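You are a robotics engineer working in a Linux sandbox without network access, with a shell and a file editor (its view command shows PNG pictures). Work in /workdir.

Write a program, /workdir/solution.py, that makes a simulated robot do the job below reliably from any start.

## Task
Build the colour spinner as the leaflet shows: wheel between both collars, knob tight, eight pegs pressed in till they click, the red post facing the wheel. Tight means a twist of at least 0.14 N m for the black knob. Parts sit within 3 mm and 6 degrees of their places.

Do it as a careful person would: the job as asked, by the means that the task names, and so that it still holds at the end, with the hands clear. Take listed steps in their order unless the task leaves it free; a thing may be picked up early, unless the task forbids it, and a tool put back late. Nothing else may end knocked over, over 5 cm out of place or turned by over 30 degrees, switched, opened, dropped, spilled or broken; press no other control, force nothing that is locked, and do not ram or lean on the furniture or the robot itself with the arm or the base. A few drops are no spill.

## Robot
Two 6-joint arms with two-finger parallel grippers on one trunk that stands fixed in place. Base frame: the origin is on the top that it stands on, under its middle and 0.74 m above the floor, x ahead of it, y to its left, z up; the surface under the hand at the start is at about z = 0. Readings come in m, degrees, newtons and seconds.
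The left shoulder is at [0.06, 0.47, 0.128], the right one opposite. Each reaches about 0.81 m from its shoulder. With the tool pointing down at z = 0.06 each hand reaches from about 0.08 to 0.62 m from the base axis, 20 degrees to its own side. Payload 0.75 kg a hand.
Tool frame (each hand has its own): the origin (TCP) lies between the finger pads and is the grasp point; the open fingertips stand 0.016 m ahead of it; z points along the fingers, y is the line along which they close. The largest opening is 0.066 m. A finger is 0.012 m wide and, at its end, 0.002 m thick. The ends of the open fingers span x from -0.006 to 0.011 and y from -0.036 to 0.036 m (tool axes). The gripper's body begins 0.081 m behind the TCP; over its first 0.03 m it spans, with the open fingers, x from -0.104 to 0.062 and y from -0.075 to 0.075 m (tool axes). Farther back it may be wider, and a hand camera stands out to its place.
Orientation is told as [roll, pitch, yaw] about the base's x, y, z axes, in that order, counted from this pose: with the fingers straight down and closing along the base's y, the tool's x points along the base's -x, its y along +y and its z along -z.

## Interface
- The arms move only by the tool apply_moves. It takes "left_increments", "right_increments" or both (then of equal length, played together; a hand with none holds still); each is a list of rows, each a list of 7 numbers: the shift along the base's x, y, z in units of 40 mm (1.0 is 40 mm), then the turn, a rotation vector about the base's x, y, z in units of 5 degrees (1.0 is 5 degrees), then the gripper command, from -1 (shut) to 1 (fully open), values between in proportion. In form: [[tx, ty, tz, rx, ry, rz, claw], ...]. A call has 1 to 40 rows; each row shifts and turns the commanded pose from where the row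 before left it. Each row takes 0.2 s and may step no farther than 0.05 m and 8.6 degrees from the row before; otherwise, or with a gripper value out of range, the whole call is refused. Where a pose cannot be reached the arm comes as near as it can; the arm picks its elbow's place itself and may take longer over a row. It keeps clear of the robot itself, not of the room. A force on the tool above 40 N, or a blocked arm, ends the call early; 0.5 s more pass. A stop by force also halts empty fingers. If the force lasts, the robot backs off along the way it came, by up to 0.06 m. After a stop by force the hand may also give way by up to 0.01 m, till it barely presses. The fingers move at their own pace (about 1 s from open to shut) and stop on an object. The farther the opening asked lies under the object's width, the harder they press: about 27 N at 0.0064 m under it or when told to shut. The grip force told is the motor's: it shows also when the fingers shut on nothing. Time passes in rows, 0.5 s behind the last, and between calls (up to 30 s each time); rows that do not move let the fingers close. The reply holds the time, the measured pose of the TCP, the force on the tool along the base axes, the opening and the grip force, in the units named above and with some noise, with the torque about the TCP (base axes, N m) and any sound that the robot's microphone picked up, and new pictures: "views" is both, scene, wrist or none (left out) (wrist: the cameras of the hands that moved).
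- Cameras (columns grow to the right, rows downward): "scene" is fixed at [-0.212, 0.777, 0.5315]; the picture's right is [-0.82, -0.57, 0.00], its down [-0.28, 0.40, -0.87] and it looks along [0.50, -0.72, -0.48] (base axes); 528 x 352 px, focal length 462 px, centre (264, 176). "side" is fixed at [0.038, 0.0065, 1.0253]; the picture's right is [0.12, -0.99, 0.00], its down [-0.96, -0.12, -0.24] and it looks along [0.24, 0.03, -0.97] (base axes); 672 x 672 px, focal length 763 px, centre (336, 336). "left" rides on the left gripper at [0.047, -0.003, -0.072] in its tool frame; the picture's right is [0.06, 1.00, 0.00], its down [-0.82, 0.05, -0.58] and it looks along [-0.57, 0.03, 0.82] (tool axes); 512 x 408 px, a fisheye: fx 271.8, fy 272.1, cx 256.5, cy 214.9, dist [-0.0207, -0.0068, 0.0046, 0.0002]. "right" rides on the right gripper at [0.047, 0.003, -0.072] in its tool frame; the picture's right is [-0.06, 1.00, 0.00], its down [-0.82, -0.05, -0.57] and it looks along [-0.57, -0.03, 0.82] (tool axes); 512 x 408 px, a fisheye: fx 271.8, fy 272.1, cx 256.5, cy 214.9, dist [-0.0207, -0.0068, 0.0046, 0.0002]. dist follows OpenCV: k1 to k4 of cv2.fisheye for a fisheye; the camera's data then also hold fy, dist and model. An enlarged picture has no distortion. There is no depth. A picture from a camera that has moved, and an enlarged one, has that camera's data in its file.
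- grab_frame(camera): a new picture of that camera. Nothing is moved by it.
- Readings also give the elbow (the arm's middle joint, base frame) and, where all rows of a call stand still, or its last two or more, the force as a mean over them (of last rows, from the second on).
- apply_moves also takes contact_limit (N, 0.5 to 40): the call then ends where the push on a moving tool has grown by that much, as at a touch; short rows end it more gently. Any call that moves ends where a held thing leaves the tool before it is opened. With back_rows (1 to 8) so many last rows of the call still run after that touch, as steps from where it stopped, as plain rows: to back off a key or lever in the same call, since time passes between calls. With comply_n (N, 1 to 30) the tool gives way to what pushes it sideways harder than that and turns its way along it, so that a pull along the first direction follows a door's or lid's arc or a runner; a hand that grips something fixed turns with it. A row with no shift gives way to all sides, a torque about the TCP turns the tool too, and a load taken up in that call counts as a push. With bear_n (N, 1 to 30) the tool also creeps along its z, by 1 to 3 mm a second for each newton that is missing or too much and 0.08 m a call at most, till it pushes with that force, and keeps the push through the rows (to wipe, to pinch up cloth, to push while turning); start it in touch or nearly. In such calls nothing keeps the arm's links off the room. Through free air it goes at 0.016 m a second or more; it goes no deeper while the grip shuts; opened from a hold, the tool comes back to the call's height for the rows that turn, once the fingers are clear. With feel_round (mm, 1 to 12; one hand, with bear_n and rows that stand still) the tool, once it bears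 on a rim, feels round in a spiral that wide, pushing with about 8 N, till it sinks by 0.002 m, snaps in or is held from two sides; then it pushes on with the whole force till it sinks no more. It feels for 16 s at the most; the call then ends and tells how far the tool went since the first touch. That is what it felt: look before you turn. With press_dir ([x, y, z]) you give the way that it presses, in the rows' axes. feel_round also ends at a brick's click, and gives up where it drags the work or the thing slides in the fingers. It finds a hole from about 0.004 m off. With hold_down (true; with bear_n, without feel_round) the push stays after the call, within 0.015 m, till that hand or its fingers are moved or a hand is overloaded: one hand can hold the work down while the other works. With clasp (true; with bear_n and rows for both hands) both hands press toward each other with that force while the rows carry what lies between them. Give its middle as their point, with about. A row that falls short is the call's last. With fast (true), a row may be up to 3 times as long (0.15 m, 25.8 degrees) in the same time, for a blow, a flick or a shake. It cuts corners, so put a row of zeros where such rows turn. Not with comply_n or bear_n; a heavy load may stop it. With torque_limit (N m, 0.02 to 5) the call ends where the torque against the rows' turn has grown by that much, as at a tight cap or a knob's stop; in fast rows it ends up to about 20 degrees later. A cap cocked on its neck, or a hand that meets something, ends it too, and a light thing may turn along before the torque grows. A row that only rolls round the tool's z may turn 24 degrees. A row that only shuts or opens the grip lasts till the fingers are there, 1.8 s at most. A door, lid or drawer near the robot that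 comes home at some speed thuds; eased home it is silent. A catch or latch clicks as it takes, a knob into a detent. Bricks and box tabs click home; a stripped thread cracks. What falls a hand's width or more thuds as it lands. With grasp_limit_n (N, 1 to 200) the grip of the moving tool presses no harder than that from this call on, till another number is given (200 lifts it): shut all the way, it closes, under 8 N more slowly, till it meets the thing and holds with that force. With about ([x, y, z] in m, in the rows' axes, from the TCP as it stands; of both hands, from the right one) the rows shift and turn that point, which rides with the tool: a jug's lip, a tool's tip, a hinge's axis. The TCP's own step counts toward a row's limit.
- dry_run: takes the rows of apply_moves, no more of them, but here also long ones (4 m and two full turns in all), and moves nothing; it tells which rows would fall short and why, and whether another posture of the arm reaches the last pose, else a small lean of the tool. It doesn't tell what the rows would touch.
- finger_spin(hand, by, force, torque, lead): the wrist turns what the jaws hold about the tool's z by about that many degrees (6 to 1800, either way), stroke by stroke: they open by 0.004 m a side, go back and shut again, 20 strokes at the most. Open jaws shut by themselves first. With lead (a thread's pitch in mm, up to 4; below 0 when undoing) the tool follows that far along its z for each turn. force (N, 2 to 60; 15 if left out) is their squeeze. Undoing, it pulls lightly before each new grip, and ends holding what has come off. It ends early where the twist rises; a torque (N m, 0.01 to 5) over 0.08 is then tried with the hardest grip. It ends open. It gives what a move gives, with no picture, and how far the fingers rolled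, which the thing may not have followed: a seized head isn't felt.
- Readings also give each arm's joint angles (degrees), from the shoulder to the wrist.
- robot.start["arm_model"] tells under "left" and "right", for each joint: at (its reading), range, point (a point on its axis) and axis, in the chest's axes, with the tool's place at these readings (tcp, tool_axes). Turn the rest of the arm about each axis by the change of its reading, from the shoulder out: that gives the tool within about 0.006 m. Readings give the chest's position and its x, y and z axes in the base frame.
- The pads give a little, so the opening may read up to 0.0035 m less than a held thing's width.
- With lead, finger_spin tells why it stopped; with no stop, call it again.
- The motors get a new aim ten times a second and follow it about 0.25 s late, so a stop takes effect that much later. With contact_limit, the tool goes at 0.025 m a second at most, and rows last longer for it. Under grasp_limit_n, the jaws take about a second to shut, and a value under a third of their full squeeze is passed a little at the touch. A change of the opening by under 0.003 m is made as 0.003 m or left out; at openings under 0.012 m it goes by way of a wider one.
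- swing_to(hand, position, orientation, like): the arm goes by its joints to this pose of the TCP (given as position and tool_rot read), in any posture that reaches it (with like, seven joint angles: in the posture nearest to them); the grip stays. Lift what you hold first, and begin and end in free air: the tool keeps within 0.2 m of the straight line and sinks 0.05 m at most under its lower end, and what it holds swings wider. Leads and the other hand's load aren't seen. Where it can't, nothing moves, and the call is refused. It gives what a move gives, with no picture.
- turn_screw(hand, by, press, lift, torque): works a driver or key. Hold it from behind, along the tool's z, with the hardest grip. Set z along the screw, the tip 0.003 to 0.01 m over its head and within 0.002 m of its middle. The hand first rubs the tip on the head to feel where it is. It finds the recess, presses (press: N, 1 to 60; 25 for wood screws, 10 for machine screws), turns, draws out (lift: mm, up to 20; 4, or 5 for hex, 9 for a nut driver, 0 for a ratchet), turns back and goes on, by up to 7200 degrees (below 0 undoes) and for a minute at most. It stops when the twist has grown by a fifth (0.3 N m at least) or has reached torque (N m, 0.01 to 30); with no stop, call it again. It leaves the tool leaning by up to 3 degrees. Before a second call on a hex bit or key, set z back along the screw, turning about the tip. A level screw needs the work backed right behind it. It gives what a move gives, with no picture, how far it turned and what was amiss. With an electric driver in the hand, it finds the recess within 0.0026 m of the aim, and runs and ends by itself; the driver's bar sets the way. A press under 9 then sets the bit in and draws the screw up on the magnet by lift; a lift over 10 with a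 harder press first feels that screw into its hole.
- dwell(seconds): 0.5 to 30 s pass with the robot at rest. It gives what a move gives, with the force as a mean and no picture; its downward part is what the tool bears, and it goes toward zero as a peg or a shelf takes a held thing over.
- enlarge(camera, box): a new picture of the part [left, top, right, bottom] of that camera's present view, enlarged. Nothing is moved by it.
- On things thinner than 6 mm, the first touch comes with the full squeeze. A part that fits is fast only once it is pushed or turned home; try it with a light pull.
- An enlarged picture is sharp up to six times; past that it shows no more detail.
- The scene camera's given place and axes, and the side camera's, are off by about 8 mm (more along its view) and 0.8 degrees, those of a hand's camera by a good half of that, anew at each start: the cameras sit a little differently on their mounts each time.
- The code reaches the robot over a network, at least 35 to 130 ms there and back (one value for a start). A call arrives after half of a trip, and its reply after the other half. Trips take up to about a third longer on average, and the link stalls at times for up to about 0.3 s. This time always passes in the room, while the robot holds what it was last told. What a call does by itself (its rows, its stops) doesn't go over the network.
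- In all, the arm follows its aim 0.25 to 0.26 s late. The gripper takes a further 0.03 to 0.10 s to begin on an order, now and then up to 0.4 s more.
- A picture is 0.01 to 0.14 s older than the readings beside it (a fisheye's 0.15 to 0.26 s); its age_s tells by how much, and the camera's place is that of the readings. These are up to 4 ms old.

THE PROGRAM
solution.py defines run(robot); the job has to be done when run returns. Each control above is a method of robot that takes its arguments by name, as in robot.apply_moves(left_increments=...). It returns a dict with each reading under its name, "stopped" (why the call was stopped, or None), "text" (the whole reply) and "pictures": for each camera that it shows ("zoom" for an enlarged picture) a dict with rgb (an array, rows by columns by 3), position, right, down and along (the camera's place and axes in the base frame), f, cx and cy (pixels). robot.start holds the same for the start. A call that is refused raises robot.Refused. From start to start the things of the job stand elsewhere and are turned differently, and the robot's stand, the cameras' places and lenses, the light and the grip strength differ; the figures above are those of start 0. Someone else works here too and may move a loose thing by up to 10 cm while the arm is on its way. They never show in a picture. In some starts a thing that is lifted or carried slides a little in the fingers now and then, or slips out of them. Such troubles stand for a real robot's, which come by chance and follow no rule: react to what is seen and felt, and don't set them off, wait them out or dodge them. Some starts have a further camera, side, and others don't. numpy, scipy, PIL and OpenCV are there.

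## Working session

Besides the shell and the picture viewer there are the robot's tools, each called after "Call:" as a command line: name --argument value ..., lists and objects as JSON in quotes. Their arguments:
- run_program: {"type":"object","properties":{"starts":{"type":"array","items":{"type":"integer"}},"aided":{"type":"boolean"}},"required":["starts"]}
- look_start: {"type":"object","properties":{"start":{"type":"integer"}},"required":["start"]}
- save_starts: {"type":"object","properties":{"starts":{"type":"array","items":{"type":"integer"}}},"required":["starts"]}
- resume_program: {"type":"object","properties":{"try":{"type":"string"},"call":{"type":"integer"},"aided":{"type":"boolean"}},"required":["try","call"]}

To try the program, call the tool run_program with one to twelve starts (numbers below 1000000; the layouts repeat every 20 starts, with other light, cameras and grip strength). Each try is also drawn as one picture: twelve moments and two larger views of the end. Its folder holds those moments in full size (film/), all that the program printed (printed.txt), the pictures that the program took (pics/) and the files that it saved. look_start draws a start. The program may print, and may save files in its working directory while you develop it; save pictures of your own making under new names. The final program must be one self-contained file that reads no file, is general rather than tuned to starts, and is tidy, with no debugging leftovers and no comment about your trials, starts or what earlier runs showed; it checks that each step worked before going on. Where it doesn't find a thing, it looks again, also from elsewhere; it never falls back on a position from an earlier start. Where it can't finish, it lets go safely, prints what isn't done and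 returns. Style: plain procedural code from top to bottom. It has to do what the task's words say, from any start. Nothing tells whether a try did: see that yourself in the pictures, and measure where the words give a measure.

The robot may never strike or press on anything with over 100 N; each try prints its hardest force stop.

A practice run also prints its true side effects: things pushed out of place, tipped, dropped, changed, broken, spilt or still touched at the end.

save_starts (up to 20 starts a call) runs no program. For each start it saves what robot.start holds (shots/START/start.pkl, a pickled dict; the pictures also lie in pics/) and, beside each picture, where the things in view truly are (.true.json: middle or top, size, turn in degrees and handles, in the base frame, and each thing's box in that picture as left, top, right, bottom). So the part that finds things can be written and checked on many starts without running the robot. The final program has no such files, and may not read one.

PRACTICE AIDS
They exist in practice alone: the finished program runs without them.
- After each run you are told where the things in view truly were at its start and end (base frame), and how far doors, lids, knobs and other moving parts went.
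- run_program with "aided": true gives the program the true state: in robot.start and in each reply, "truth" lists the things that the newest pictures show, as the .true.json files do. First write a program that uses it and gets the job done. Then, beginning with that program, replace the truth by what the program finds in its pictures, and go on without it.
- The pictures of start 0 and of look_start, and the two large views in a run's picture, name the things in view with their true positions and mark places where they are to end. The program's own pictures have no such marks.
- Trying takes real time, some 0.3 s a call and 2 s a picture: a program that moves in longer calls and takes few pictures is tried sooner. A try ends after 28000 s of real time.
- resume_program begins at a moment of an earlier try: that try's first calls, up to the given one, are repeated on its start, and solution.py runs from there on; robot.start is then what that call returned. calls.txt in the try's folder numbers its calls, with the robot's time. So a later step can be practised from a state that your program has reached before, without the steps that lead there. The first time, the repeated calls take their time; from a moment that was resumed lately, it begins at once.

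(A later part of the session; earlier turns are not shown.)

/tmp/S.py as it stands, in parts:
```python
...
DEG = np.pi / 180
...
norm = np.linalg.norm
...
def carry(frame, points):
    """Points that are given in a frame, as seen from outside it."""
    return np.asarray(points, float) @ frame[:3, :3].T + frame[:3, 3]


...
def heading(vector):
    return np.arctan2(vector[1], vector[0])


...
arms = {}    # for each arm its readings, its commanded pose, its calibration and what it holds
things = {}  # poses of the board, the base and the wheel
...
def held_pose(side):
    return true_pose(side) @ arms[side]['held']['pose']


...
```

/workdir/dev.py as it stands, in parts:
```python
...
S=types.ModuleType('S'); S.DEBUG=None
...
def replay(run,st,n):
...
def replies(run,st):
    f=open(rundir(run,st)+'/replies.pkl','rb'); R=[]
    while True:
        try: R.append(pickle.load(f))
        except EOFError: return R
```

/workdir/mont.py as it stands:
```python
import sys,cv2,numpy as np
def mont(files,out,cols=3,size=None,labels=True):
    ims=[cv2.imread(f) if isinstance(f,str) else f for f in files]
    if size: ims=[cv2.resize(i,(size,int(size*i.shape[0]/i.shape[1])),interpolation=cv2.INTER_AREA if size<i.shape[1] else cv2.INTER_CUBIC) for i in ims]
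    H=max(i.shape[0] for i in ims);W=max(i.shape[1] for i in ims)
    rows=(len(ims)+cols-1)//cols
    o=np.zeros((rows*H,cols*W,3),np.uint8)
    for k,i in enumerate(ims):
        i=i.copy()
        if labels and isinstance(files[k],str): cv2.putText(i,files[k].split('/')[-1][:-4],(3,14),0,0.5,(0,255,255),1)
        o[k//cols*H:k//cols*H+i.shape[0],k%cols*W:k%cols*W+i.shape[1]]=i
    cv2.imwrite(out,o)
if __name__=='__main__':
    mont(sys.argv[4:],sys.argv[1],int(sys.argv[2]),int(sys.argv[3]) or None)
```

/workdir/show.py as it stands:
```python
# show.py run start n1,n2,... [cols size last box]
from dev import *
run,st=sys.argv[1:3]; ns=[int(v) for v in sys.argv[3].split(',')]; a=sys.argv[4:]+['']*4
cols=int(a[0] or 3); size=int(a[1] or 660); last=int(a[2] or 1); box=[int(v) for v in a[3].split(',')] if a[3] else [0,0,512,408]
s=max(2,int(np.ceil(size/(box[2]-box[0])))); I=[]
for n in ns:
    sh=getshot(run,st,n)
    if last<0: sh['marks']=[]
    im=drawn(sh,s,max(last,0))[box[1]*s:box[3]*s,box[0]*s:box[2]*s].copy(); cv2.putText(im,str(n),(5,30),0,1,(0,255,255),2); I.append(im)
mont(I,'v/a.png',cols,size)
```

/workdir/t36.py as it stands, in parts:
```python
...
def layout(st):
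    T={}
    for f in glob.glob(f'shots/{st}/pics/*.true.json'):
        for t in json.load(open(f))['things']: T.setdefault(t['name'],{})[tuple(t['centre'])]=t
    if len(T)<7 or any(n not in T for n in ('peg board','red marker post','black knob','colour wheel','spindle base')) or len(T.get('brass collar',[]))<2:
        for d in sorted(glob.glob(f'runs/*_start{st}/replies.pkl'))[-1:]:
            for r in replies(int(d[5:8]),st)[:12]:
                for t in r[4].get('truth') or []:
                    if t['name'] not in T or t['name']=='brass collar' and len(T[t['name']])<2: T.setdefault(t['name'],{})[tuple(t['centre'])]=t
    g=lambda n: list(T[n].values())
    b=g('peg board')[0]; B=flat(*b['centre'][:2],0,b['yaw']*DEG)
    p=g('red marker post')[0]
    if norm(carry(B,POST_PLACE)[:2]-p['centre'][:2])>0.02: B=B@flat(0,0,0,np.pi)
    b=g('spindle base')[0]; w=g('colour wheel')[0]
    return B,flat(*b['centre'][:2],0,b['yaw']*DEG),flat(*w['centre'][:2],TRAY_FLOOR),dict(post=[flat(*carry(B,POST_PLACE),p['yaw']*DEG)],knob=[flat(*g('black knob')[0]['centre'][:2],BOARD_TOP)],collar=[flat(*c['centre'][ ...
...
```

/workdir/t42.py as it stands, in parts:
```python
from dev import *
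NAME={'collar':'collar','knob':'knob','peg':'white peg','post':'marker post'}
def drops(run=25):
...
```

```bash
cd /workdir && cat > t76.py <<'EOF'
from dev import *
import re
S.DEBUG=None; S.LOG=lambda *a:0
run,st,a,b=sys.argv[1:5]
R=replies(run,st)
shots=[r for r in R if r[2].get('views')=='wrist']
for n in range(int(a),int(b)):
    sh=replay(run,st,n); side=sh['side']
    T=shots[n-1][4]['truth']
    if not S.arms[side]['held']: 
        print(n,side,[np.array(t['centre'])*1000 for t in T if t['name']=='white peg' and t['centre'][2]>0.03]); continue
    hp=S.held_pose(side)
    W=[t for t in T if t['name']=='colour wheel']; P=[t for t in T if t['name']=='white peg' and t['centre'][2]>0.03]
    if not P: continue
    p=np.array(P[0]['centre']); 
    s='%d %s believed peg-wheel %s'%(n,side,((carry(hp,(0,0,0.006))-carry(S.things['wheel'],(0,0,0.016)))*1000).round(1))
    if W:
        d=p-np.array(W[0]['centre']); s+=' true %s r %.1f ang %.1f wheel yaw %s tilt %s'%((d*1000).round(1),norm(d[:2])*1000,heading(d)/DEG,W[0]['yaw'],P[0]['tilt'])
    print(s)
EOF
python3 t76.py 40 226 60 82 | cut -c1-200; python3 show.py 40 226 58,60,62,64,65,66 3 500 1 2>&1 | tail -1
```

```text
60 left believed peg-wheel [  53.1 -339.9   -4.1] true [  51. -342.   -5.] r 345.8 ang -81.5 wheel yaw -125.0 tilt 0
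61 left believed peg-wheel [-11.7  67.6  83.9] true [-11.  67.  84.] r 67.9 ang 99.3 wheel yaw -125.0 tilt 1
62 left believed peg-wheel [-12.   66.5  19.5] true [-11.  66.  21.] r 66.9 ang 99.5 wheel yaw -125.0 tilt 1
63 left believed peg-wheel [-11.3  67.6  18.5] true [-9. 67. 20.] r 67.6 ang 97.7 wheel yaw -125.0 tilt 1
64 left believed peg-wheel [-11.1  67.7  19.4] true [-9. 67. 21.] r 67.6 ang 97.7 wheel yaw -125.0 tilt 1
65 left believed peg-wheel [-10.6  69.2  18.5] true [-8. 69. 24.] r 69.5 ang 96.6 wheel yaw -127.0 tilt 1
66 left believed peg-wheel [-7.7 69.4 18.4] true [-6. 69. 24.] r 69.3 ang 95.0 wheel yaw -127.0 tilt 1
67 left believed peg-wheel [-10.2  67.2  17.5] true [-8. 66. 23.] r 66.5 ang 96.9 wheel yaw -129.0 tilt 1
68 left believed peg-wheel [-7.5 68.  17.7] true [-5. 67. 24.] r 67.2 ang 94.3 wheel yaw -129.0 tilt 1
69 left believed peg-wheel [-7.7 67.4 18.9] true [-3. 67. 21.] r 67.1 ang 92.6 wheel yaw -129.0 tilt 1
70 left believed peg-wheel [-7.7 69.7 18.4] true [-4. 69. 23.] r 69.1 ang 93.3 wheel yaw -131.0 tilt 1
71 left believed peg-wheel [-5.6 70.9 18.4] true [ 0. 70. 22.] r 70.0 ang 90.0 wheel yaw -131.0 tilt 0
72 left believed peg-wheel [-5.3 70.5 17.9] true [ 0. 69. 21.] r 69.0 ang 90.0 wheel yaw -131.0 tilt 0
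73 left believed peg-wheel [-4.1 68.9 18.3] true [ 1. 68. 24.] r 68.0 ang 89.2 wheel yaw -132.0 tilt 2
74 left believed peg-wheel [-1.6 67.8 18.9] true [ 3. 67. 24.] r 67.1 ang 87.4 wheel yaw -132.0 tilt 2
75 left believed peg-wheel [-2.3 68.6 17.5] true [ 4. 67. 21.] r 67.1 ang 86.6 wheel yaw -132.0 tilt 2
76 left believed peg-wheel [-5.5 69.1 17.2] true [ 0. 68. 23.] r 68.0 ang 90.0 wheel yaw -134.0 tilt 1
77 left believed peg-wheel [-1.9 70.2 17.7] true [ 4. 69. 21.] r 69.1 ang 86.7 wheel yaw -134.0 tilt 2
78 left believed peg-wheel [-3.5 69.5 19.1] true [ 2. 68. 22.] r 68.0 ang 88.3 wheel yaw -134.0 tilt 1
79 left believed peg-wheel [-0.7 70.4 17.8] true [ 5. 69. 21.] r 69.2 ang 85.9 wheel yaw -134.0 tilt 1
80 left believed peg-wheel [ 0.3 70.7 17.9] true [ 6. 69. 22.] r 69.3 ang 85.0 wheel yaw -134.0 tilt 1
81 left believed peg-wheel [ -1.    0.4 121.2] true [ -4.   0. 126.] r 4.0 ang 180.0 wheel yaw -135.0 tilt 33
```

View /workdir/v/a.png

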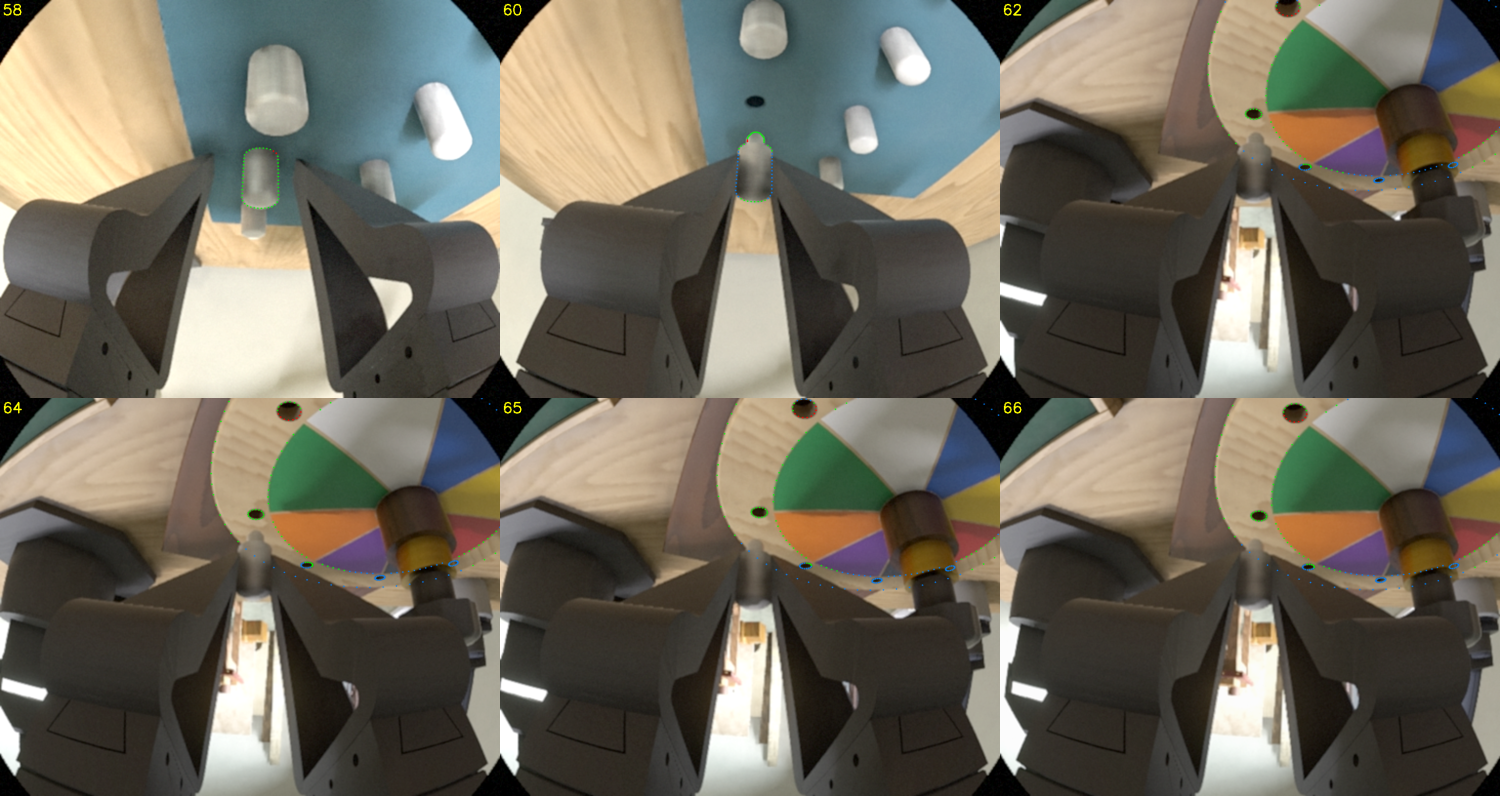

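```bash
cd /workdir && ls | head -100 | tr '\n' ' ' && wc -l src/*.py
```

```text
__pycache__ build.sh cand_v034.py dev.py devhead.py drop.py ds.py e1.py e10.py e11.py e12.py e13.py e14.py e15.py e16.py e17.py e18.py e19.py e2.py e3.py e4.py e5.py e6.py e7.py e8.py e9.py ed.py explib.py fake.py final.sh fit0.py good_v032.py kin.py layouts.pkl lg.py lint.py mont.py off.py pegstat.py pics plot.py runs shots show.py sm.sh solution.py src src_v023 src_v024 src_v027 src_v029 src_v032 src_v034 start0 t1.py t10.py t11.py t12.py t13.py t14.py t15.py t16.py t17.py t18.py t19.py t2.py t20.py t21.py t22.py t23.py t24.py t25.py t26.py t27.py t28.py t29.py t3.py t30.py t31.py t32.py t33.py t34.py t35.py t36.py t37.py t37.txt t38.py t39.py t4.py t40.py t41.py t42.py t43.py t44.py t45.py t46.py t47.py t48.py t49.py t5.py   129 src/a_geometry.py
  160 src/b_edges.py
  146 src/c_shapes.py
  180 src/d_motion.py
  139 src/e_seeing.py
  205 src/f_parts.py
  624 src/g_hands.py
  349 src/h_steps.py
 1932 total
```

```bash
cd /workdir && cat src/h_steps.py | cut -c1-160
```

```text
# ---------------------------------------------------------------- the steps

COLLAR_SEAT, WHEEL_SEAT = flat(*SPINDLE[:2], BASE_TOP), flat(*SPINDLE[:2], BASE_TOP + 0.012)
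TOP_COLLAR_SEAT, KNOB_SEAT = flat(0, 0, HUB_TOP), flat(0, 0, HUB_TOP + 0.012)
POST_SEAT = flat(*SOCKET - 0.006 * UP, np.pi)
STACK = lathe((DISC, HUB_RADIUS), (0.071, HUB_RADIUS))
SPINDLE_SHOULDER = 0.080
STROKE = 140  # how far the hand turns the knob, in degrees to either side

# Where a part does not go in, it is aimed again, a little aside by one of these.
ASIDE = np.array([(0, 0), (0.5, -0.6), (-0.8, 0.4), (1.1, 0.6), (-0.5, -1.1), (0, 1.2), (1.5, -0.4)]) / 1000


def survey():
    """Finds the board, the wheel and the base, and sees each from three sides to calibrate the arms."""
    for side in arms:
        regain_aim(side)
    for side, name, floor, centre in (('right', 'board', 0, (0.3, -0.17)), ('left', 'wheel', TRAY_FLOOR, (0.33, 0.36)),
                                      ('left', 'base', 0, (0.3, 0.12))):
        for aside in ((0, 0), (-0.06, 0), (0, -0.09), (0, 0.07), (0.06, 0)):
            point = np.add(centre, aside)
            shot = look(side, (grasp_pose((*point, 0.27), 0, -6 * DEG), FAST), opening=FULL_OPENING)
            found = shot and discover(shot, name, floor, point, 0.2)
            if found:
                break
        require(found, f'the {name} is not to be found')
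        for turn, lean, height in ((-35, 10, 0.16), (45, 15, 0.14)):
            point = things[name][:3, 3]
            yaw = turn * DEG + 0.5 * azimuth(side, point)
            tool = grasp_pose(carry(flat(*point, yaw), (0, 0, height)), yaw, lean * DEG * (name != 'base'))
            loosen(name, 0.0003, 0.1 * DEG)
            shot = look(side, (tool, FAST)) if ease(side, tool) > -0.5 else None
            if shot and not track(shot, name):
                discover(shot, name, floor, point, 0.14)


def thread_on(side, anchor, place, watcher=None):
    """Slides the held collar or wheel down the spindle to its place."""
    to_shoulder = things['base'][2, 3] + SPINDLE_SHOULDER - (things[anchor] @ place)[2, 3]
    goal = hover(side, anchor, place, to_shoulder + 0.018, 0.0008, watcher)
    left = lower(side, goal, [to_shoulder - 0.006, 0.001])
    require(left < to_shoulder - 0.003, 'the part does not go over the spindle')


def standing(kind, anchor, place, side, leeway=0.002):
    """The pose of a part that is seen to stand at a place on the anchor, or None. In doubt both hands look."""
    for favourite in (side, other(side)):
        shot = locate(anchor, favourite, place)
        target = things[anchor] @ place
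        found, share = max((fit_part(shot, kind, target @ flat(0, 0, 0, turn * DEG), 0.001, leeway)
                            for turn in ((0, 18) if kind == 'knob' else (0,))), key=lambda fit: fit[1])
        score = (share + coloured(shot, kind, found)) * (norm((found - target)[:3, 3]) < 1.5 * leeway)
        LOG('   seated', kind, (found - target)[:3, 3] * 1000, '%.2f' % share, '%.2f' % coloured(shot, kind, found))  #DEV
        if abs(score - 0.65) > 0.15:
            break
    return found if score > 0.65 else None


def seated(kind, anchor, place, side):
    return standing(kind, anchor, place, side) is not None


def add_collar(anchor, place):
    """Threads a collar on the spindle, onto the base or the wheel."""
    if holding():
        locate(anchor, 'right')
    elif seated('collar', anchor, place, 'right'):
        return
    side = fetch('collar', anchor, place)
    thread_on(side, anchor, place)
    let_go(side)
    require(seated('collar', anchor, place, side), 'the collar is not seated')


def wheel_is_on():
    """Looks whether the wheel lies on the lower collar."""
    locate('base', 'left')
    if holding():
        return False
    locate('wheel', 'left')
    return norm(things['wheel'][:3, 3] - (things['base'] @ WHEEL_SEAT)[:3, 3]) < 0.005


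def seat_wheel():
    """Takes it that the wheel is at its seat, to be measured there anew."""
    things['wheel'] = flat(*(things['base'] @ WHEEL_SEAT)[:3, 3], heading(things['wheel'][:, 0]))
    forget('wheel')


def add_wheel():
    """Threads the wheel on. It hides the spindle from the hand that holds it, so the other one watches."""
    if not wheel_is_on():
        side = fetch('wheel', 'base', WHEEL_SEAT)
        watcher = other(side)
        sight = viewpoint(watcher, carry(things['base'] @ WHEEL_SEAT, BIG['wheel']['extent']), 0.15)[1]
        move(watcher, *route(watcher, sight), opening=FULL_OPENING)
        thread_on(side, 'base', WHEEL_SEAT, watcher)
        let_go(side, 0.09)
        seat_wheel()
        require(wheel_is_on(), 'the wheel is not seated')
    job['mounted'] = True
    seat_wheel()


def screw_down(side):
    """Turns the gripped knob, stroke by stroke, to its stop. It is pressed so that the base stays put."""
    centre = flat(*(things['wheel'] @ raised(KNOB_SEAT, 0.005))[:3, 3])
    ahead = azimuth(side, centre[:3, 3])

    def at(turn):
        return centre @ grasp('knob', ahead + turn * DEG, 0), FAST

    def present():
        return wrap(facing(true_pose(side)) - ahead) / DEG

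    for stroke in range(16):
        push = 12 if stroke else 4
        move(side, at(present()), push=push, rest=2)
        stopped = move(side, *map(at, np.linspace(present(), -STROKE, 9)[1:]), push=push, torque_limit=0.3)['stopped']
        if stopped:
            replies = move(side, (at(present() - 12)[0], SLOW), push=16, rest=1), move(side, push=16, rest=1)
            twisting = [reply[side + '_moment'][2] for reply in replies]
            LOG('  STROKE', stroke, twisting, true_pose(side)[:3, 3] * 1000); TRUTH(side, ('knob', 'base'))  #DEV
            move(side, at(present()), push=0, rest=1)
            return 'torque' in stopped and np.mean(twisting) > 0.25
        move(side, at(present()), push=0, rest=1)
        move(side, opening=0.044, rest=3, push=0)
        move(side, *map(at, np.linspace(present(), STROKE, 9)[1:]), push=0)
        move(side, opening=0, rest=4, push=0)
        if not grips(side, PARTS['knob']['width']):
            break
    return False


def set_on_stud(side):
    """Sets the held knob down till the stud is in it."""
    for aside in ASIDE:
        goal = raised(hover(side, 'wheel', KNOB_SEAT @ flat(*1.1 * aside), 0.018, 0.0006), 0.005)
        move(side, (goal, SLOW), push=0)
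        LOG('  STUD', aside * 1000, (true_pose(side) - goal)[:3, 3] * 1000)  #DEV
        if (true_pose(side) - goal)[2, 3] < 0.0042:
            return
        move(side, (raised(true_pose(side), 0.012), SLOW), push=0)
        regain_aim(side)
    raise Trouble('the knob does not go over the stud')


def add_knob():
    """Sets the knob on the stud, unless it is there already, and screws it tight."""
    on_stud = standing('knob', 'wheel', raised(KNOB_SEAT, 0.004), 'left', 0.005)
    if on_stud is not None and not holding():
        way = best_way('knob', takings('knob', on_stud), on_stud)
        require(way['merit'] > -0.5, 'the knob is out of reach')
        side = way['side']
        take_hold('knob', way)
    else:
        side = fetch('knob', 'wheel', KNOB_SEAT)
        set_on_stud(side)
    part_with(side)
    tight = screw_down(side)
    let_go(side)
    require(tight and seated('knob', 'wheel', KNOB_SEAT, side), 'the knob is not tight')


def off_station(side, number):
    """How far the wheel has to turn anticlockwise to bring this hole nearest to an arm's shoulder."""
    wheel = things['wheel']
    return wrap(heading(SHOULDER[side] - wheel[:3, 3]) - heading(wheel[:, 0]) - number * 45 * DEG)


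def nearest_hole(side, numbers):
    return min(numbers, key=lambda number: abs(off_station(side, number)))


def turning_pose(side, number, turn, height, lean):
    """The tool's pose round a fitted peg, once the wheel has turned by so much."""
    point = carry(things['wheel'] @ flat(0, 0, height, turn), hole(number))
    return flat(*point) @ grasp('peg', azimuth(side, point), lean * DEG)


def turning_lean(side, number, turn):
    """How well, and with which lean, an arm can turn the wheel by so much."""
    return max((min(ease(side, turning_pose(side, number, each, 0.02, lean)) for each in (0, turn)) - lean / 300, lean)
               for lean in range(15, 46, 5))


def peg_side():
    """The hand that fits the pegs: the right one, which is next to the board, if it reaches the wheel."""
    return 'right' if turning_lean('right', nearest_hole('right', range(8)), 0)[0] > -0.1 else 'left'


def turn_wheel(side):
    """Turns the wheel on by one hole, with the nearest fitted peg between the open fingers."""
    number = nearest_hole(side, job['pegs'])
    turn = off_station(side, number - 1)
    lean = turning_lean(side, number, turn)[1]

    def at(share, height):
        return turning_pose(side, number, share * turn, height, lean)

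    LOG('TURN', side, turn / DEG, lean)  #DEV
    park(other(side))
    shot = look(side, *route(side, at(0, 0.04)), (at(0, 0.03), SLOW), opening=PARTS['peg']['width'] + 0.008)
    require(follow(shot, 'wheel'), 'the wheel is not where it was')
    move(side, *[(at(share, 0.004), 0.006) for share in np.linspace(0, 1.07, 7)], push=0, rest=2)
    move(side, (at(1, 0.04), 0.008), push=0)
    things['wheel'] = things['wheel'] @ flat(0, 0, 0, turn)


def count_pegs(side):
    """Looks at the wheel, and strikes out the pegs whose holes show dark and open."""
    shot = locate('wheel', side)
    for number in list(job['pegs']):
        frame = things['wheel'] @ flat(*hole(number))
        spots = carry(frame, np.vstack([circle((0, 0, 0), 0.0015, 8)[0], circle((0, 0, 0), 0.005, 8)[0]]))
        brightness = sample(shot['tints'], project(shot, carry(inv(camera(shot)), spots))[None])[0, :, 2]
        LOG('   peg', number, '%.2f %.2f' % (brightness[8:].mean() - brightness[:8].mean(), coloured(shot, 'peg', frame)))  #DEV
        dark = visible(shot, spots).all() and brightness[:8].mean() < brightness[8:].mean() - 0.6
        if dark and coloured(shot, 'peg', frame) < 0.3:
            job['pegs'].remove(number)


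def press_in(side, goal):
    """Sets the held peg's pin down on its hole and presses. Returns whether the peg snapped in."""
    job['snapped'], start, bias = False, true_pose(side), arms[side]['bias']
    ahead = flat(0, 0, 0, facing(goal))[:3, 0]
    gap = (goal - start)[:3, 3]
    keep_lead(side)
    move(side, (pose(ahead * (ahead @ gap - 0.0006) + UP * (gap[2] + 0.005)) @ start, 0.003), push=0)
    LOG('  LAND', 0.6, 0, carry(flat(0, 0, 0, -heading(ahead)), (true_pose(side) - goal)[:3, 3]) * 1000, arms[side]['force'])  #DEV
    seat = raised(true_pose(side), (goal - true_pose(side))[2, 3])
    for push, highest in ((4, 1), (8, 0.0053), (12, 0.0036), (15, 0.0036), (18, 0)):
        move(side, (seat, SLOW), push=push, rest=1)
        LOG('  PRESS', push, carry(flat(0, 0, 0, -heading(ahead)), (true_pose(side) - goal)[:3, 3]) * 1000, arms[side]['force'], job['snapped'])  #DEV
        if job['snapped'] or (true_pose(side) - seat)[2, 3] > highest:
            break
    move(side, (raised(true_pose(side), 0.001), SLOW), push=0, rest=1)
    arms[side]['bias'] = bias
    return job['snapped']


def add_peg(side):
    """Fits a peg in the open hole that is nearest to this arm."""
    number = nearest_hole(side, open_holes())
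    place = flat(*hole(number), number * 45 * DEG)
    side = fetch('peg', 'wheel', place, side)
    for aside in ASIDE:
        if press_in(side, hover(side, 'wheel', place @ flat(*aside), 0.018, 0.00045)):
            job['pegs'].append(number)
            LOG('SNAP', aside * 1000)  #DEV
            let_go(side)
            job['left_at'] = None
            return
        move(side, (raised(true_pose(side), 0.015), SLOW), push=0)
        regain_aim(side)
    arms[side]['held']['sure'] = False
    raise Trouble('the peg does not snap in')


def add_pegs(count):
    """Goes on until the wheel is seen to have so many pegs."""
    for _ in range(12):
        count_pegs(peg_side())
        if len(job['pegs']) >= count:
            return
        side = peg_side()
        if holding() or abs(off_station(side, nearest_hole(side, open_holes()))) < 25 * DEG:
            add_peg(side)
            if len(job['pegs']) == count < 8:
                return
        else:
            turn_wheel(side)
    raise Trouble('the wheel does not turn')


def add_post():
    """Presses the post into its socket, with the pointer toward the wheel."""
    if seated('post', 'base', POST_SEAT, 'right') and not holding():
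        return
    side = fetch('post', 'base', POST_SEAT)
    goal = hover(side, 'base', POST_SEAT, 0.023, 0.0007)
    require(lower(side, goal, [0.008]) < 0.012, 'the post does not enter its socket')
    for push in (8, 14):
        move(side, (goal, SLOW), push=push, rest=2)
        LOG('  POST', push, (true_pose(side) - goal)[:3, 3] * 1000, arms[side]['force']); TRUTH(side, 'post')  #DEV
    move(side, (true_pose(side), SLOW), push=0, rest=1)
    let_go(side)
    require(seated('post', 'base', POST_SEAT, side), 'the post is not seated')


def clear_hands():
    """Sets down whatever is still held, and takes both hands away."""
    for side, arm in arms.items():
        if arm['held']:
            put_back(side)
    for side in arms:
        park(side)


STEPS = [('finding the parts', survey),
         ('the lower collar', add_collar, 'base', COLLAR_SEAT),
         ('the wheel', add_wheel),
         ('the upper collar', add_collar, 'wheel', TOP_COLLAR_SEAT),
         ('the knob', add_knob),
         *[(f'peg {count}', add_pegs, count) for count in range(1, 9)],
         ('the red post', add_post)]


def recover():
    """Brings both hands up into free air, open unless they hold a part."""
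    job['upset'] = True
    for side, arm in arms.items():
        arm['bias'] = np.zeros(6)
        if not (arm['held'] and grips(side, arm['held']['way']['width'])):
            part_with(side)
            move(side, opening=min(max(arm['opening'], 0.012) + SPREAD, FULL_OPENING), rest=3, push=0)
        if lift_needed(side, true_pose(side)) > 0:
            move(side, (raised(true_pose(side), lift_needed(side, true_pose(side))), 0.008), push=0)
        regain_aim(side)


def attempt(step, *arguments):
    """Tries a step several times. Returns whether it got done."""
    for count in range(6):
        try:
            if count or step is clear_hands:
                recover()
            step(*arguments)
            return True
        except (Trouble, job['robot'].Refused) as trouble:
            print(f'Trouble: {trouble}.')
            LOG('TROUBLE', trouble)  #DEV
    return False


def run(robot):
    begin(robot)
    job['robot'] = COUNTED(robot)  #DEV
    if STATE: RESTORE(robot)  #DEV
    CHECK(job['done'])  #DEV
    while job['done'] < len(STEPS) and attempt(*STEPS[job['done']][1:]):
        job.update(done=job['done'] + 1, left_at=None, upset=False)
        CHECK(job['done'])  #DEV
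    attempt(clear_hands)
    FLUSH()  #DEV
    missing = [step[0] for step in STEPS[job['done']:]]
    print('Not done: ' + ', '.join(missing) + '.' if missing else 'The colour spinner is built.')
```

```bash
cd /workdir && sed -n 1,330p src/g_hands.py | cut -c1-160
```

```text
# ---------------------------------------------------------------- choosing how to reach

TRAVEL = 0.12  # the hand and what it carries pass everything at this height
SPREAD, SPREAD_LYING = 0.018, 0.008  # how much wider than a part the fingers open for it
ALL_ROUND = np.arange(0, 360, 15) * DEG
PARKED = {'left': (0.36, 0.38, 0.18), 'right': (0.36, -0.32, 0.18)}


def other(side):
    return 'left' if side == 'right' else 'right'


def azimuth(side, point):
    return heading(point[:2] - SHOULDER[side][:2])


def ease(side, tool):
    """How well the arm can take a pose: 1 is easy, and below 0 it is at a limit.

    The elbow is kept from swinging back or outward, where there may be a wall.
    """
    q, span = wanted_joints(side, tool), norm(wrist_offset(side, tool))
    inward = q[0] * (1 if side == 'right' else -1)
    elbow = ELBOW_OFFSET * np.cos(q[1]) + UPPER_ARM * np.sin(q[1])
    roll, bend, spin = abs(q[3:] / DEG)
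    margins = ((76 - inward / DEG) / 3, (elbow + 0.11) / 0.025, (elbow * np.sin(inward) + 0.035) / 0.025,
               (0.596 - span) / 0.025, (bend - 15) / 20, (122 - bend) / 10, (85 - roll) / 20, (168 - spin) / 15)
    return min(1, *margins) - roll / 400 - spin / 700


def viewpoint(side, points, nearest=-1):
    """How well, and from which pose, the hand's camera can look at these points."""
    arm, centre, options = arms[side], (points.max(0) + points.min(0)) / 2, []
    for back, lean, height in ((-0.02, 0, 0.17), (0.01, 0, 0.17), (0, 0, 0.22), (0.04, 10, 0.17), (0.04, 10, 0.22),
                               (0.1, 20, 0.17), (0.17, 25, 0.17)):
        for yaw in np.arange(-90, 91, 15) * DEG:
            tool = grasp_pose(carry(flat(*centre[:2], height, yaw), (-back, 0, 0)), yaw, lean * DEG)
            shown = in_view(arm['lens'], project(arm['lens'], carry(inv(tool @ arm['mount']), points))).mean()
            reach = ease(side, tool)
            score = min(reach, 5 * reach) + 2 * shown - 3 * back - 2 * height - 0.1 * abs(yaw)
            options.append((score - 9 * (back < nearest), tool))
    return max(options, key=lambda option: option[0])


@cache
def hand_points(opening):
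    """Points on the fingers, the gripper's body and its camera, in the tool's frame."""
    levels = np.arange(-80, 17, 4)
    low, high, inner, outer = (np.interp(levels, [-81, -45, -10, 16], marks) for marks in (
        [-31, -23, -10, -1], [28, 26, 14, 9], [8, 6, 2.6, 0], [45, 29, 13.4, 2]))
    finger = np.vstack([np.c_[low + share * (high - low), y, levels] for share in (0, 0.5, 1) for y in (inner, outer)])
    finger = finger / 1000 + [0, opening / 2, 0]
    body = [(x, y, -0.081) for x in np.linspace(-0.104, 0.062, 12) for y in np.linspace(-0.075, 0.075, 11)]
    lens = [(x, y, -0.062) for x in (0.04, 0.055, 0.07) for y in (-0.02, 0, 0.02)]
    return np.vstack([finger, finger * [1, -1, 1], body, lens])


def cylinders(points):
    """A row of upright cylinders, as x, y, radius and top, that covers a convex body."""
    corners = cv2.boxPoints(cv2.minAreaRect(np.float32(points[:, :2] * 1000))) / 1000
    short, long = sorted(corners[1:3] - corners[:2], key=norm)
    count = round(1.4 * norm(long) / norm(short))
    ticks = (np.arange(count) - (count - 1) / 2) / max(count - 1, 1) * (1 - norm(short) / norm(long))
    return [(*(corners.mean(0) + tick * long), norm(short) / 2 + 0.001, points[:, 2].max()) for tick in ticks]


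def obstacles(kind, part):
    """Cylinders round the trunk, the spindle and all small parts but the one at this pose.

    A post that has not been made out counts as standing on the board, facing all ways.
    """
    spindle = carry(things['base'], SPINDLE)
    found = [(0, 0, 0.06, 1)]
    if norm(spindle[:2] - part[:2, 3]) > 0.008:
        found.append((*spindle[:2], 0.016, 0.108))
    others = [(name, frame) for name, frames in job['loose'].items() for frame in frames]
    others += [('post', frame) for frame in sockets('post')[:4] if kind != 'post' and not job['loose']['post']]
    others += [('peg', things['wheel'] @ flat(*hole(k))) for k in job['pegs']]
    for name, frame in others:
        if norm((frame - part)[:2, 3]) > 0.008:
            found += [each for body in shown_bodies(name, upright(frame)) for each in cylinders(carry(frame, body))]
    return np.array(found)


def merit(side, tool, opening, around):
    """How well the hand can come down to a pose between the things around it."""
    reach = ease(side, tool) if abs(tool[2, 1]) < 0.45 and tool[2, 2] < -0.6 else -9
    if reach < -0.5:
        return reach - 10
    reach = min(reach, ease(side, raised(tool, max(TRAVEL - tool[2, 3], 0.02))))
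    points = carry(tool, hand_points(opening))
    beside = norm(points[:, None, :2] - around[:, :2], axis=2) - around[:, 2]
    room = np.maximum(beside, points[:, 2:] - around[:, 3]).min()
    clear = np.min([points[:, 2]] + [np.maximum(outside(name, points), points[:, 2] - top_of(name)) for name in things])
    free = min(1 - abs(tool[2, 1]), room / 0.008, clear / 0.002)
    return reach * free if min(reach, free) > 0 else min(reach, free)


def grasp(kind, spin, lean, pad=None):
    """The tool's pose in a part's frame: leaning off the part's axis, in a direction that is spun round it."""
    return grasp_pose(PARTS[kind]['grip'] * UP, spin, lean, pad or PARTS[kind]['pad'])


def holds(kind, part):
    """Groups of grasps, each group round the part's axis.

    A lying part can also be taken roughly, from any side, to be laid elsewhere. Such grasps have no lean.
    """
    width = PARTS[kind]['width']
    pad, spread = (None, SPREAD) if upright(part) else (FINGERTIPS, SPREAD_LYING)
    for lean in np.array(range(-20 * (kind == 'post'), 46, 5) if upright(part) else range(-180, 180, 5)) * DEG:
        for spins in ALL_ROUND[::12 if upright(part) else 6, None] if kind == 'post' else [ALL_ROUND]:
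            yield [dict(hold=grasp(kind, spin, lean, pad), spin=spin, lean=lean, width=width,
                        opening=width + spread, square=1) for spin in spins]
    for yaw in [] if upright(part) or kind == 'post' else ALL_ROUND + heading(part[:, 2]):
        across = carry(flat(0, 0, 0, -yaw), surface(kind, part))
        centre = carry(flat(0, 0, 0, yaw), (across.max(0) + across.min(0)) / 2)
        square = 1 - 0.6 * abs(np.sin(2 * (yaw - heading(part[:, 2]))))
        yield [dict(hold=inv(part) @ grasp_pose(centre, yaw, lean * DEG, FINGERTIPS), spin=0, lean=None,
                    opening=np.ptp(across[:, 1]) + spread, square=square) for lean in range(-40, 41, 10)]


def takings(kind, part):
    """For each hand, the best grasp of each group that it can take on a part."""
    around, found = obstacles(kind, part), []
    for group in holds(kind, part):
        for side in arms:
            ways = [dict(way, part=part, side=side, merit=merit(side, part @ way['hold'], way['opening'], around))
                    for way in group if (part @ way['hold'])[2, 2] < -0.69]
            found += sorted(ways, key=lambda way: way['merit'])[-1:]
    return [dict(way, merit=way['merit'] * way['square']) for way in found if way['merit'] > -0.1]


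def putting(kind, way, in_hand, target):
    """The merit of the best way round in which a hand can set a part at a target, and that turn."""
    around = obstacles(kind, target)
    return max((merit(way['side'], target @ flat(0, 0, 0, turn) @ inv(in_hand), way['opening'], around), turn)
               for turn in ([0] if kind == 'post' else ALL_ROUND))


def suits(kind, way, target, relay):
    """The knob and the wheel are fitted from straight above, and the post from behind its pointer."""
    if way['lean'] is None or abs(way['lean']) > 46 * DEG:
        return not upright(target)
    if kind == 'post':
        return relay or (way['spin'] == 0 and way['lean'] > -21 * DEG)
    return relay or way['lean'] == 0 or kind in ('collar', 'peg')


def best_way(kind, grasps, target, favourite=None, relay=None):
    """Of these grasps, the best one for bringing a part to a target: its place, or else a relay."""
    ways = [dict(merit=-9, worth=-9)]
    for way in grasps:
        if suits(kind, way, target, relay):
            merits = way['merit'], putting(kind, way, inv(way['hold']), target)[0]
            awkward = 0.3 if way['lean'] is None else abs(way['lean'] / DEG - PARTS[kind]['lean']) / 500
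            worth = min(merits) + 0.2 * max(merits) - awkward - 0.5 * (favourite == other(way['side']))
            ways.append(dict(way, merit=min(merits), worth=worth))
    return dict(max(ways, key=lambda way: way['worth']), relay=relay, detours=0)


def standing_relays(kind):
    """Places where a part can be stood to be taken anew, each with the thing that it is on."""
    if kind == 'post':
        return [('board', flat(*POST_PLACE, k * 90 * DEG)) for k in range(4)]
    if kind == 'peg':
        return [('board', flat(*PEG_PLACES[k])) for k in job['bare']]
    if job['mounted']:
        return [('wheel', flat(0, 0, DISC, (k + 0.5) * 45 * DEG) @ flat(0.054, 0)) for k in (1, 2, 3, 6, 7)]
    if kind == 'wheel':
        return []
    return [('base', flat(*SPINDLE[:2], BASE_TOP, k * 60 * DEG) @ flat(0.06, 0)) for k in range(1, 6)]


def lying_relays(kind, part):
    """The ways round in which a fallen part can be laid on a free spot: near the right hand, or between both."""
    around = obstacles(kind, part)
    spots = np.array([[x, y, 0] for x in np.arange(0.24, 0.43, 0.01) for y in np.arange(-0.2, 0.06, 0.01)])
    room = (norm(spots[:, None, :2] - around[:, :2], axis=2) - around[:, 2]).min(1)
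    room = np.min([room, *(abs(outside(name, spots)) for name in things)], axis=0).clip(0, 0.04)
    places = [spots[np.argmax(room - 0.15 * norm(spots - (0.3, y, 0), axis=1))] for y in (-0.15, 0.04)]
    rests = [at_rest(kind, np.array(tipped) * DEG) for tipped in PARTS[kind]['tipped'] if norm(tipped) % 180]
    rest = max(rests, key=lambda rest: rest[2, :3] @ part[2, :3] if kind == 'post' else -abs(rest - part)[2, 2])
    return [('board', inv(things['board']) @ flat(*place[:2], relief(place), yaw) @ rest)
            for place in places for yaw in ALL_ROUND[::2]]


def promise(way):
    """A way's merit, less what its relays cost and more if it is a close call."""
    return way['merit'] - way['detours'] - 0.5 * (way['merit'] < 0.1) - 2 * (way['merit'] < -0.1)


def choose_way(kind, parts, target, favourite=None, may_lie=True):
    """The best way to bring one of these parts to a target: directly, or else by relays."""
    way, detour = best_way(kind, [], target), 0.6 if kind == 'peg' else 0.1
    for part in parts:
        if way['merit'] < 0.4:
            way = max(way, best_way(kind, takings(kind, part), target, favourite), key=promise)
    if not parts or promise(way) >= 0.5 - detour:
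        return way
    part, grasps = parts[0], takings(kind, parts[0])
    relays = standing_relays(kind) + (lying_relays(kind, part) if may_lie and not upright(part) else [])
    for anchor, place in relays:
        if way['merit'] > (0.7 if upright(place) else 0.3):
            break
        between = things[anchor] @ place
        first = best_way(kind, grasps, between, relay=(anchor, place))
        if first['merit'] > max(-0.1, promise(way) + detour + 0.05):
            if upright(place):
                onward = best_way(kind, takings(kind, between), target)
            else:
                onward = first if upside_down(part) else choose_way(kind, [between], target, may_lie=False)
            first.update(merit=min(first['merit'], onward['merit']), detours=onward['detours'] + detour)
            way = max(way, first, key=promise)
    return way


# ---------------------------------------------------------------- getting about and keeping track

TABLE = [np.array([x, y, 0]) for y in (-0.1, 0.1, -0.3, 0.3) for x in (0.34, 0.18)]


def lift_needed(side, tool):
    """How far a pose has to be raised for the hand and what it holds to pass over everything."""
    held = arms[side]['held']
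    points = np.vstack([hand_points(0.05)] + ([surface(held['kind'], held['pose'])] if held else []))
    return TRAVEL - carry(tool, points)[:, 2].min()


def route(side, goal):
    """The legs that bring the tool over everything to a pose."""
    start = true_pose(side)
    if norm(goal[:2, 3] - start[:2, 3]) < 0.012 and norm(untwist(inv(start) @ goal)[3:]) < 15 * DEG:
        return [(goal, FAST)]
    lifts = [(frame, lift_needed(side, frame)) for frame in (start, goal)]
    return [(raised(frame, lift), FAST) for frame, lift in lifts if lift > 0] + [(goal, FAST)]


def settle(goal):
    """The legs that end at a pose always from the same side, so that friction acts alike."""
    start = raised(goal, 0.012)
    start[:3, 3] += 0.005 * goal[:3, 1]
    return [(start, 0.01), (goal, SLOW)]


def park(side):
    """Takes a hand out of the way, to its own side."""
    goal = grasp_pose(PARKED[side], 0)
    if norm((goal - true_pose(side))[:3, 3]) > 0.02:
        move(side, *route(side, goal))


def view(points, favourite=None):
    """Looks at some points from above, with the hand that sees them best."""
    options = []
    for side, arm in arms.items():
        score, tool = viewpoint(side, points)
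        burden = 0 if arm['held'] is None else 3 if arm['held']['kind'] == 'wheel' else 1
        options.append((score + 1.5 * (side == favourite) - burden, side, tool))
    _, side, tool = max(options, key=lambda option: option[0])
    park(other(side))
    return look(side, *route(side, tool), opening=None if arms[side]['held'] else FULL_OPENING)


def unhidden(shot, name):
    """The picture without the parts of it where something stands in front of this thing."""
    hiding = [carry(held_pose(side), body) for side, arm in arms.items() if arm['held']
              for body in PARTS[arm['held']['kind']]['bodies']]
    if job['mounted'] and name != 'board':
        bodies = [STACK] + [PEG_BODY + hole(k) for k in job['pegs']] + [WHEEL_DISC] * (name == 'base')
        hiding += [carry(things['wheel'], body) for body in bodies]
    rest = dict(shot)
    for points in hiding:
        cover_body(rest, points)
    return rest


def tie(name):
    """Once the wheel is on the spindle, the base and the wheel shift together."""
    if job['mounted'] and name != 'board':
        gap = (things['wheel'][:3, 3] - carry(things['base'], SPINDLE))[:2]
        things['base' if name == 'wheel' else 'wheel'][:2, 3] += gap if name == 'wheel' else -gap


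def align_holes(shot):
    """Turns the wheel's pose so that its holes lie on the picture's dark spots."""
    turns = np.arange(-22, 22, 0.5) * DEG
    spots = np.vstack([circle(hole(k), 0.002, 8)[0] for k in range(8)])
    pixels = np.array([project(shot, carry(inv(camera(shot)) @ things['wheel'] @ flat(0, 0, 0, turn), spots))
                       for turn in turns])
    brightness, shown = sample(shot['tints'], pixels)[..., 2], in_view(shot, pixels)
    if shown.any():
        dark = shown & (brightness < np.median(brightness[shown]) - 1)
        counts = np.convolve(dark.sum(1), np.array([1, 2, 3, 4, 3, 2, 1]) / 16, 'same')
        if counts.max() > 3:
            things['wheel'] = things['wheel'] @ flat(0, 0, 0, turns[np.argmax(counts)])


def follow(shot, name):
    """Keeps up with the board, the base or the wheel, which may have shifted a little."""
    loosen(name, 0.0015, *((4 * DEG, 0.0002, 0.2 * DEG) if name == 'wheel' else (0.3 * DEG,)))
    shot.setdefault('marks', [])  #DEV
    shot = unhidden(shot, name)
    if name == 'wheel' and job['mounted']:
        align_holes(shot)
    found = track(shot, name)
    tie(name)
    return found


def count_sectors(shot):
    """Tells by the sectors' colours which of the wheel's eight holes is which."""
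    middles = circle(DISC * UP, 0.048, 8)[0]
    pixels = project(shot, carry(inv(camera(shot)) @ things['wheel'], middles))
    tints, colours = sample(shot['tints'], pixels[None])[0, :, :2], wheel_pattern(*middles.T[:2, None])[0][0, :, :2]
    shown = in_view(shot, pixels)
    if shown.sum() >= 4:
        seen, *expected = (unit((each[shown] - each[shown].mean(0)).ravel())
                           for each in [tints] + [np.roll(colours, k, 0) for k in range(8)])
        scores = np.array(expected) @ seen
        LOG('sectors', scores)  #DEV
        if scores.max() > scores[0] + 0.3:
            things['wheel'] = things['wheel'] @ flat(0, 0, 0, np.argmax(scores) * 45 * DEG)


def locate(name, favourite=None, place=np.eye(4)):
    """Makes sure where the board, the base or the wheel is. Returns a picture of it and of a place on it."""
    last = things[name][:3, 3].copy()
```

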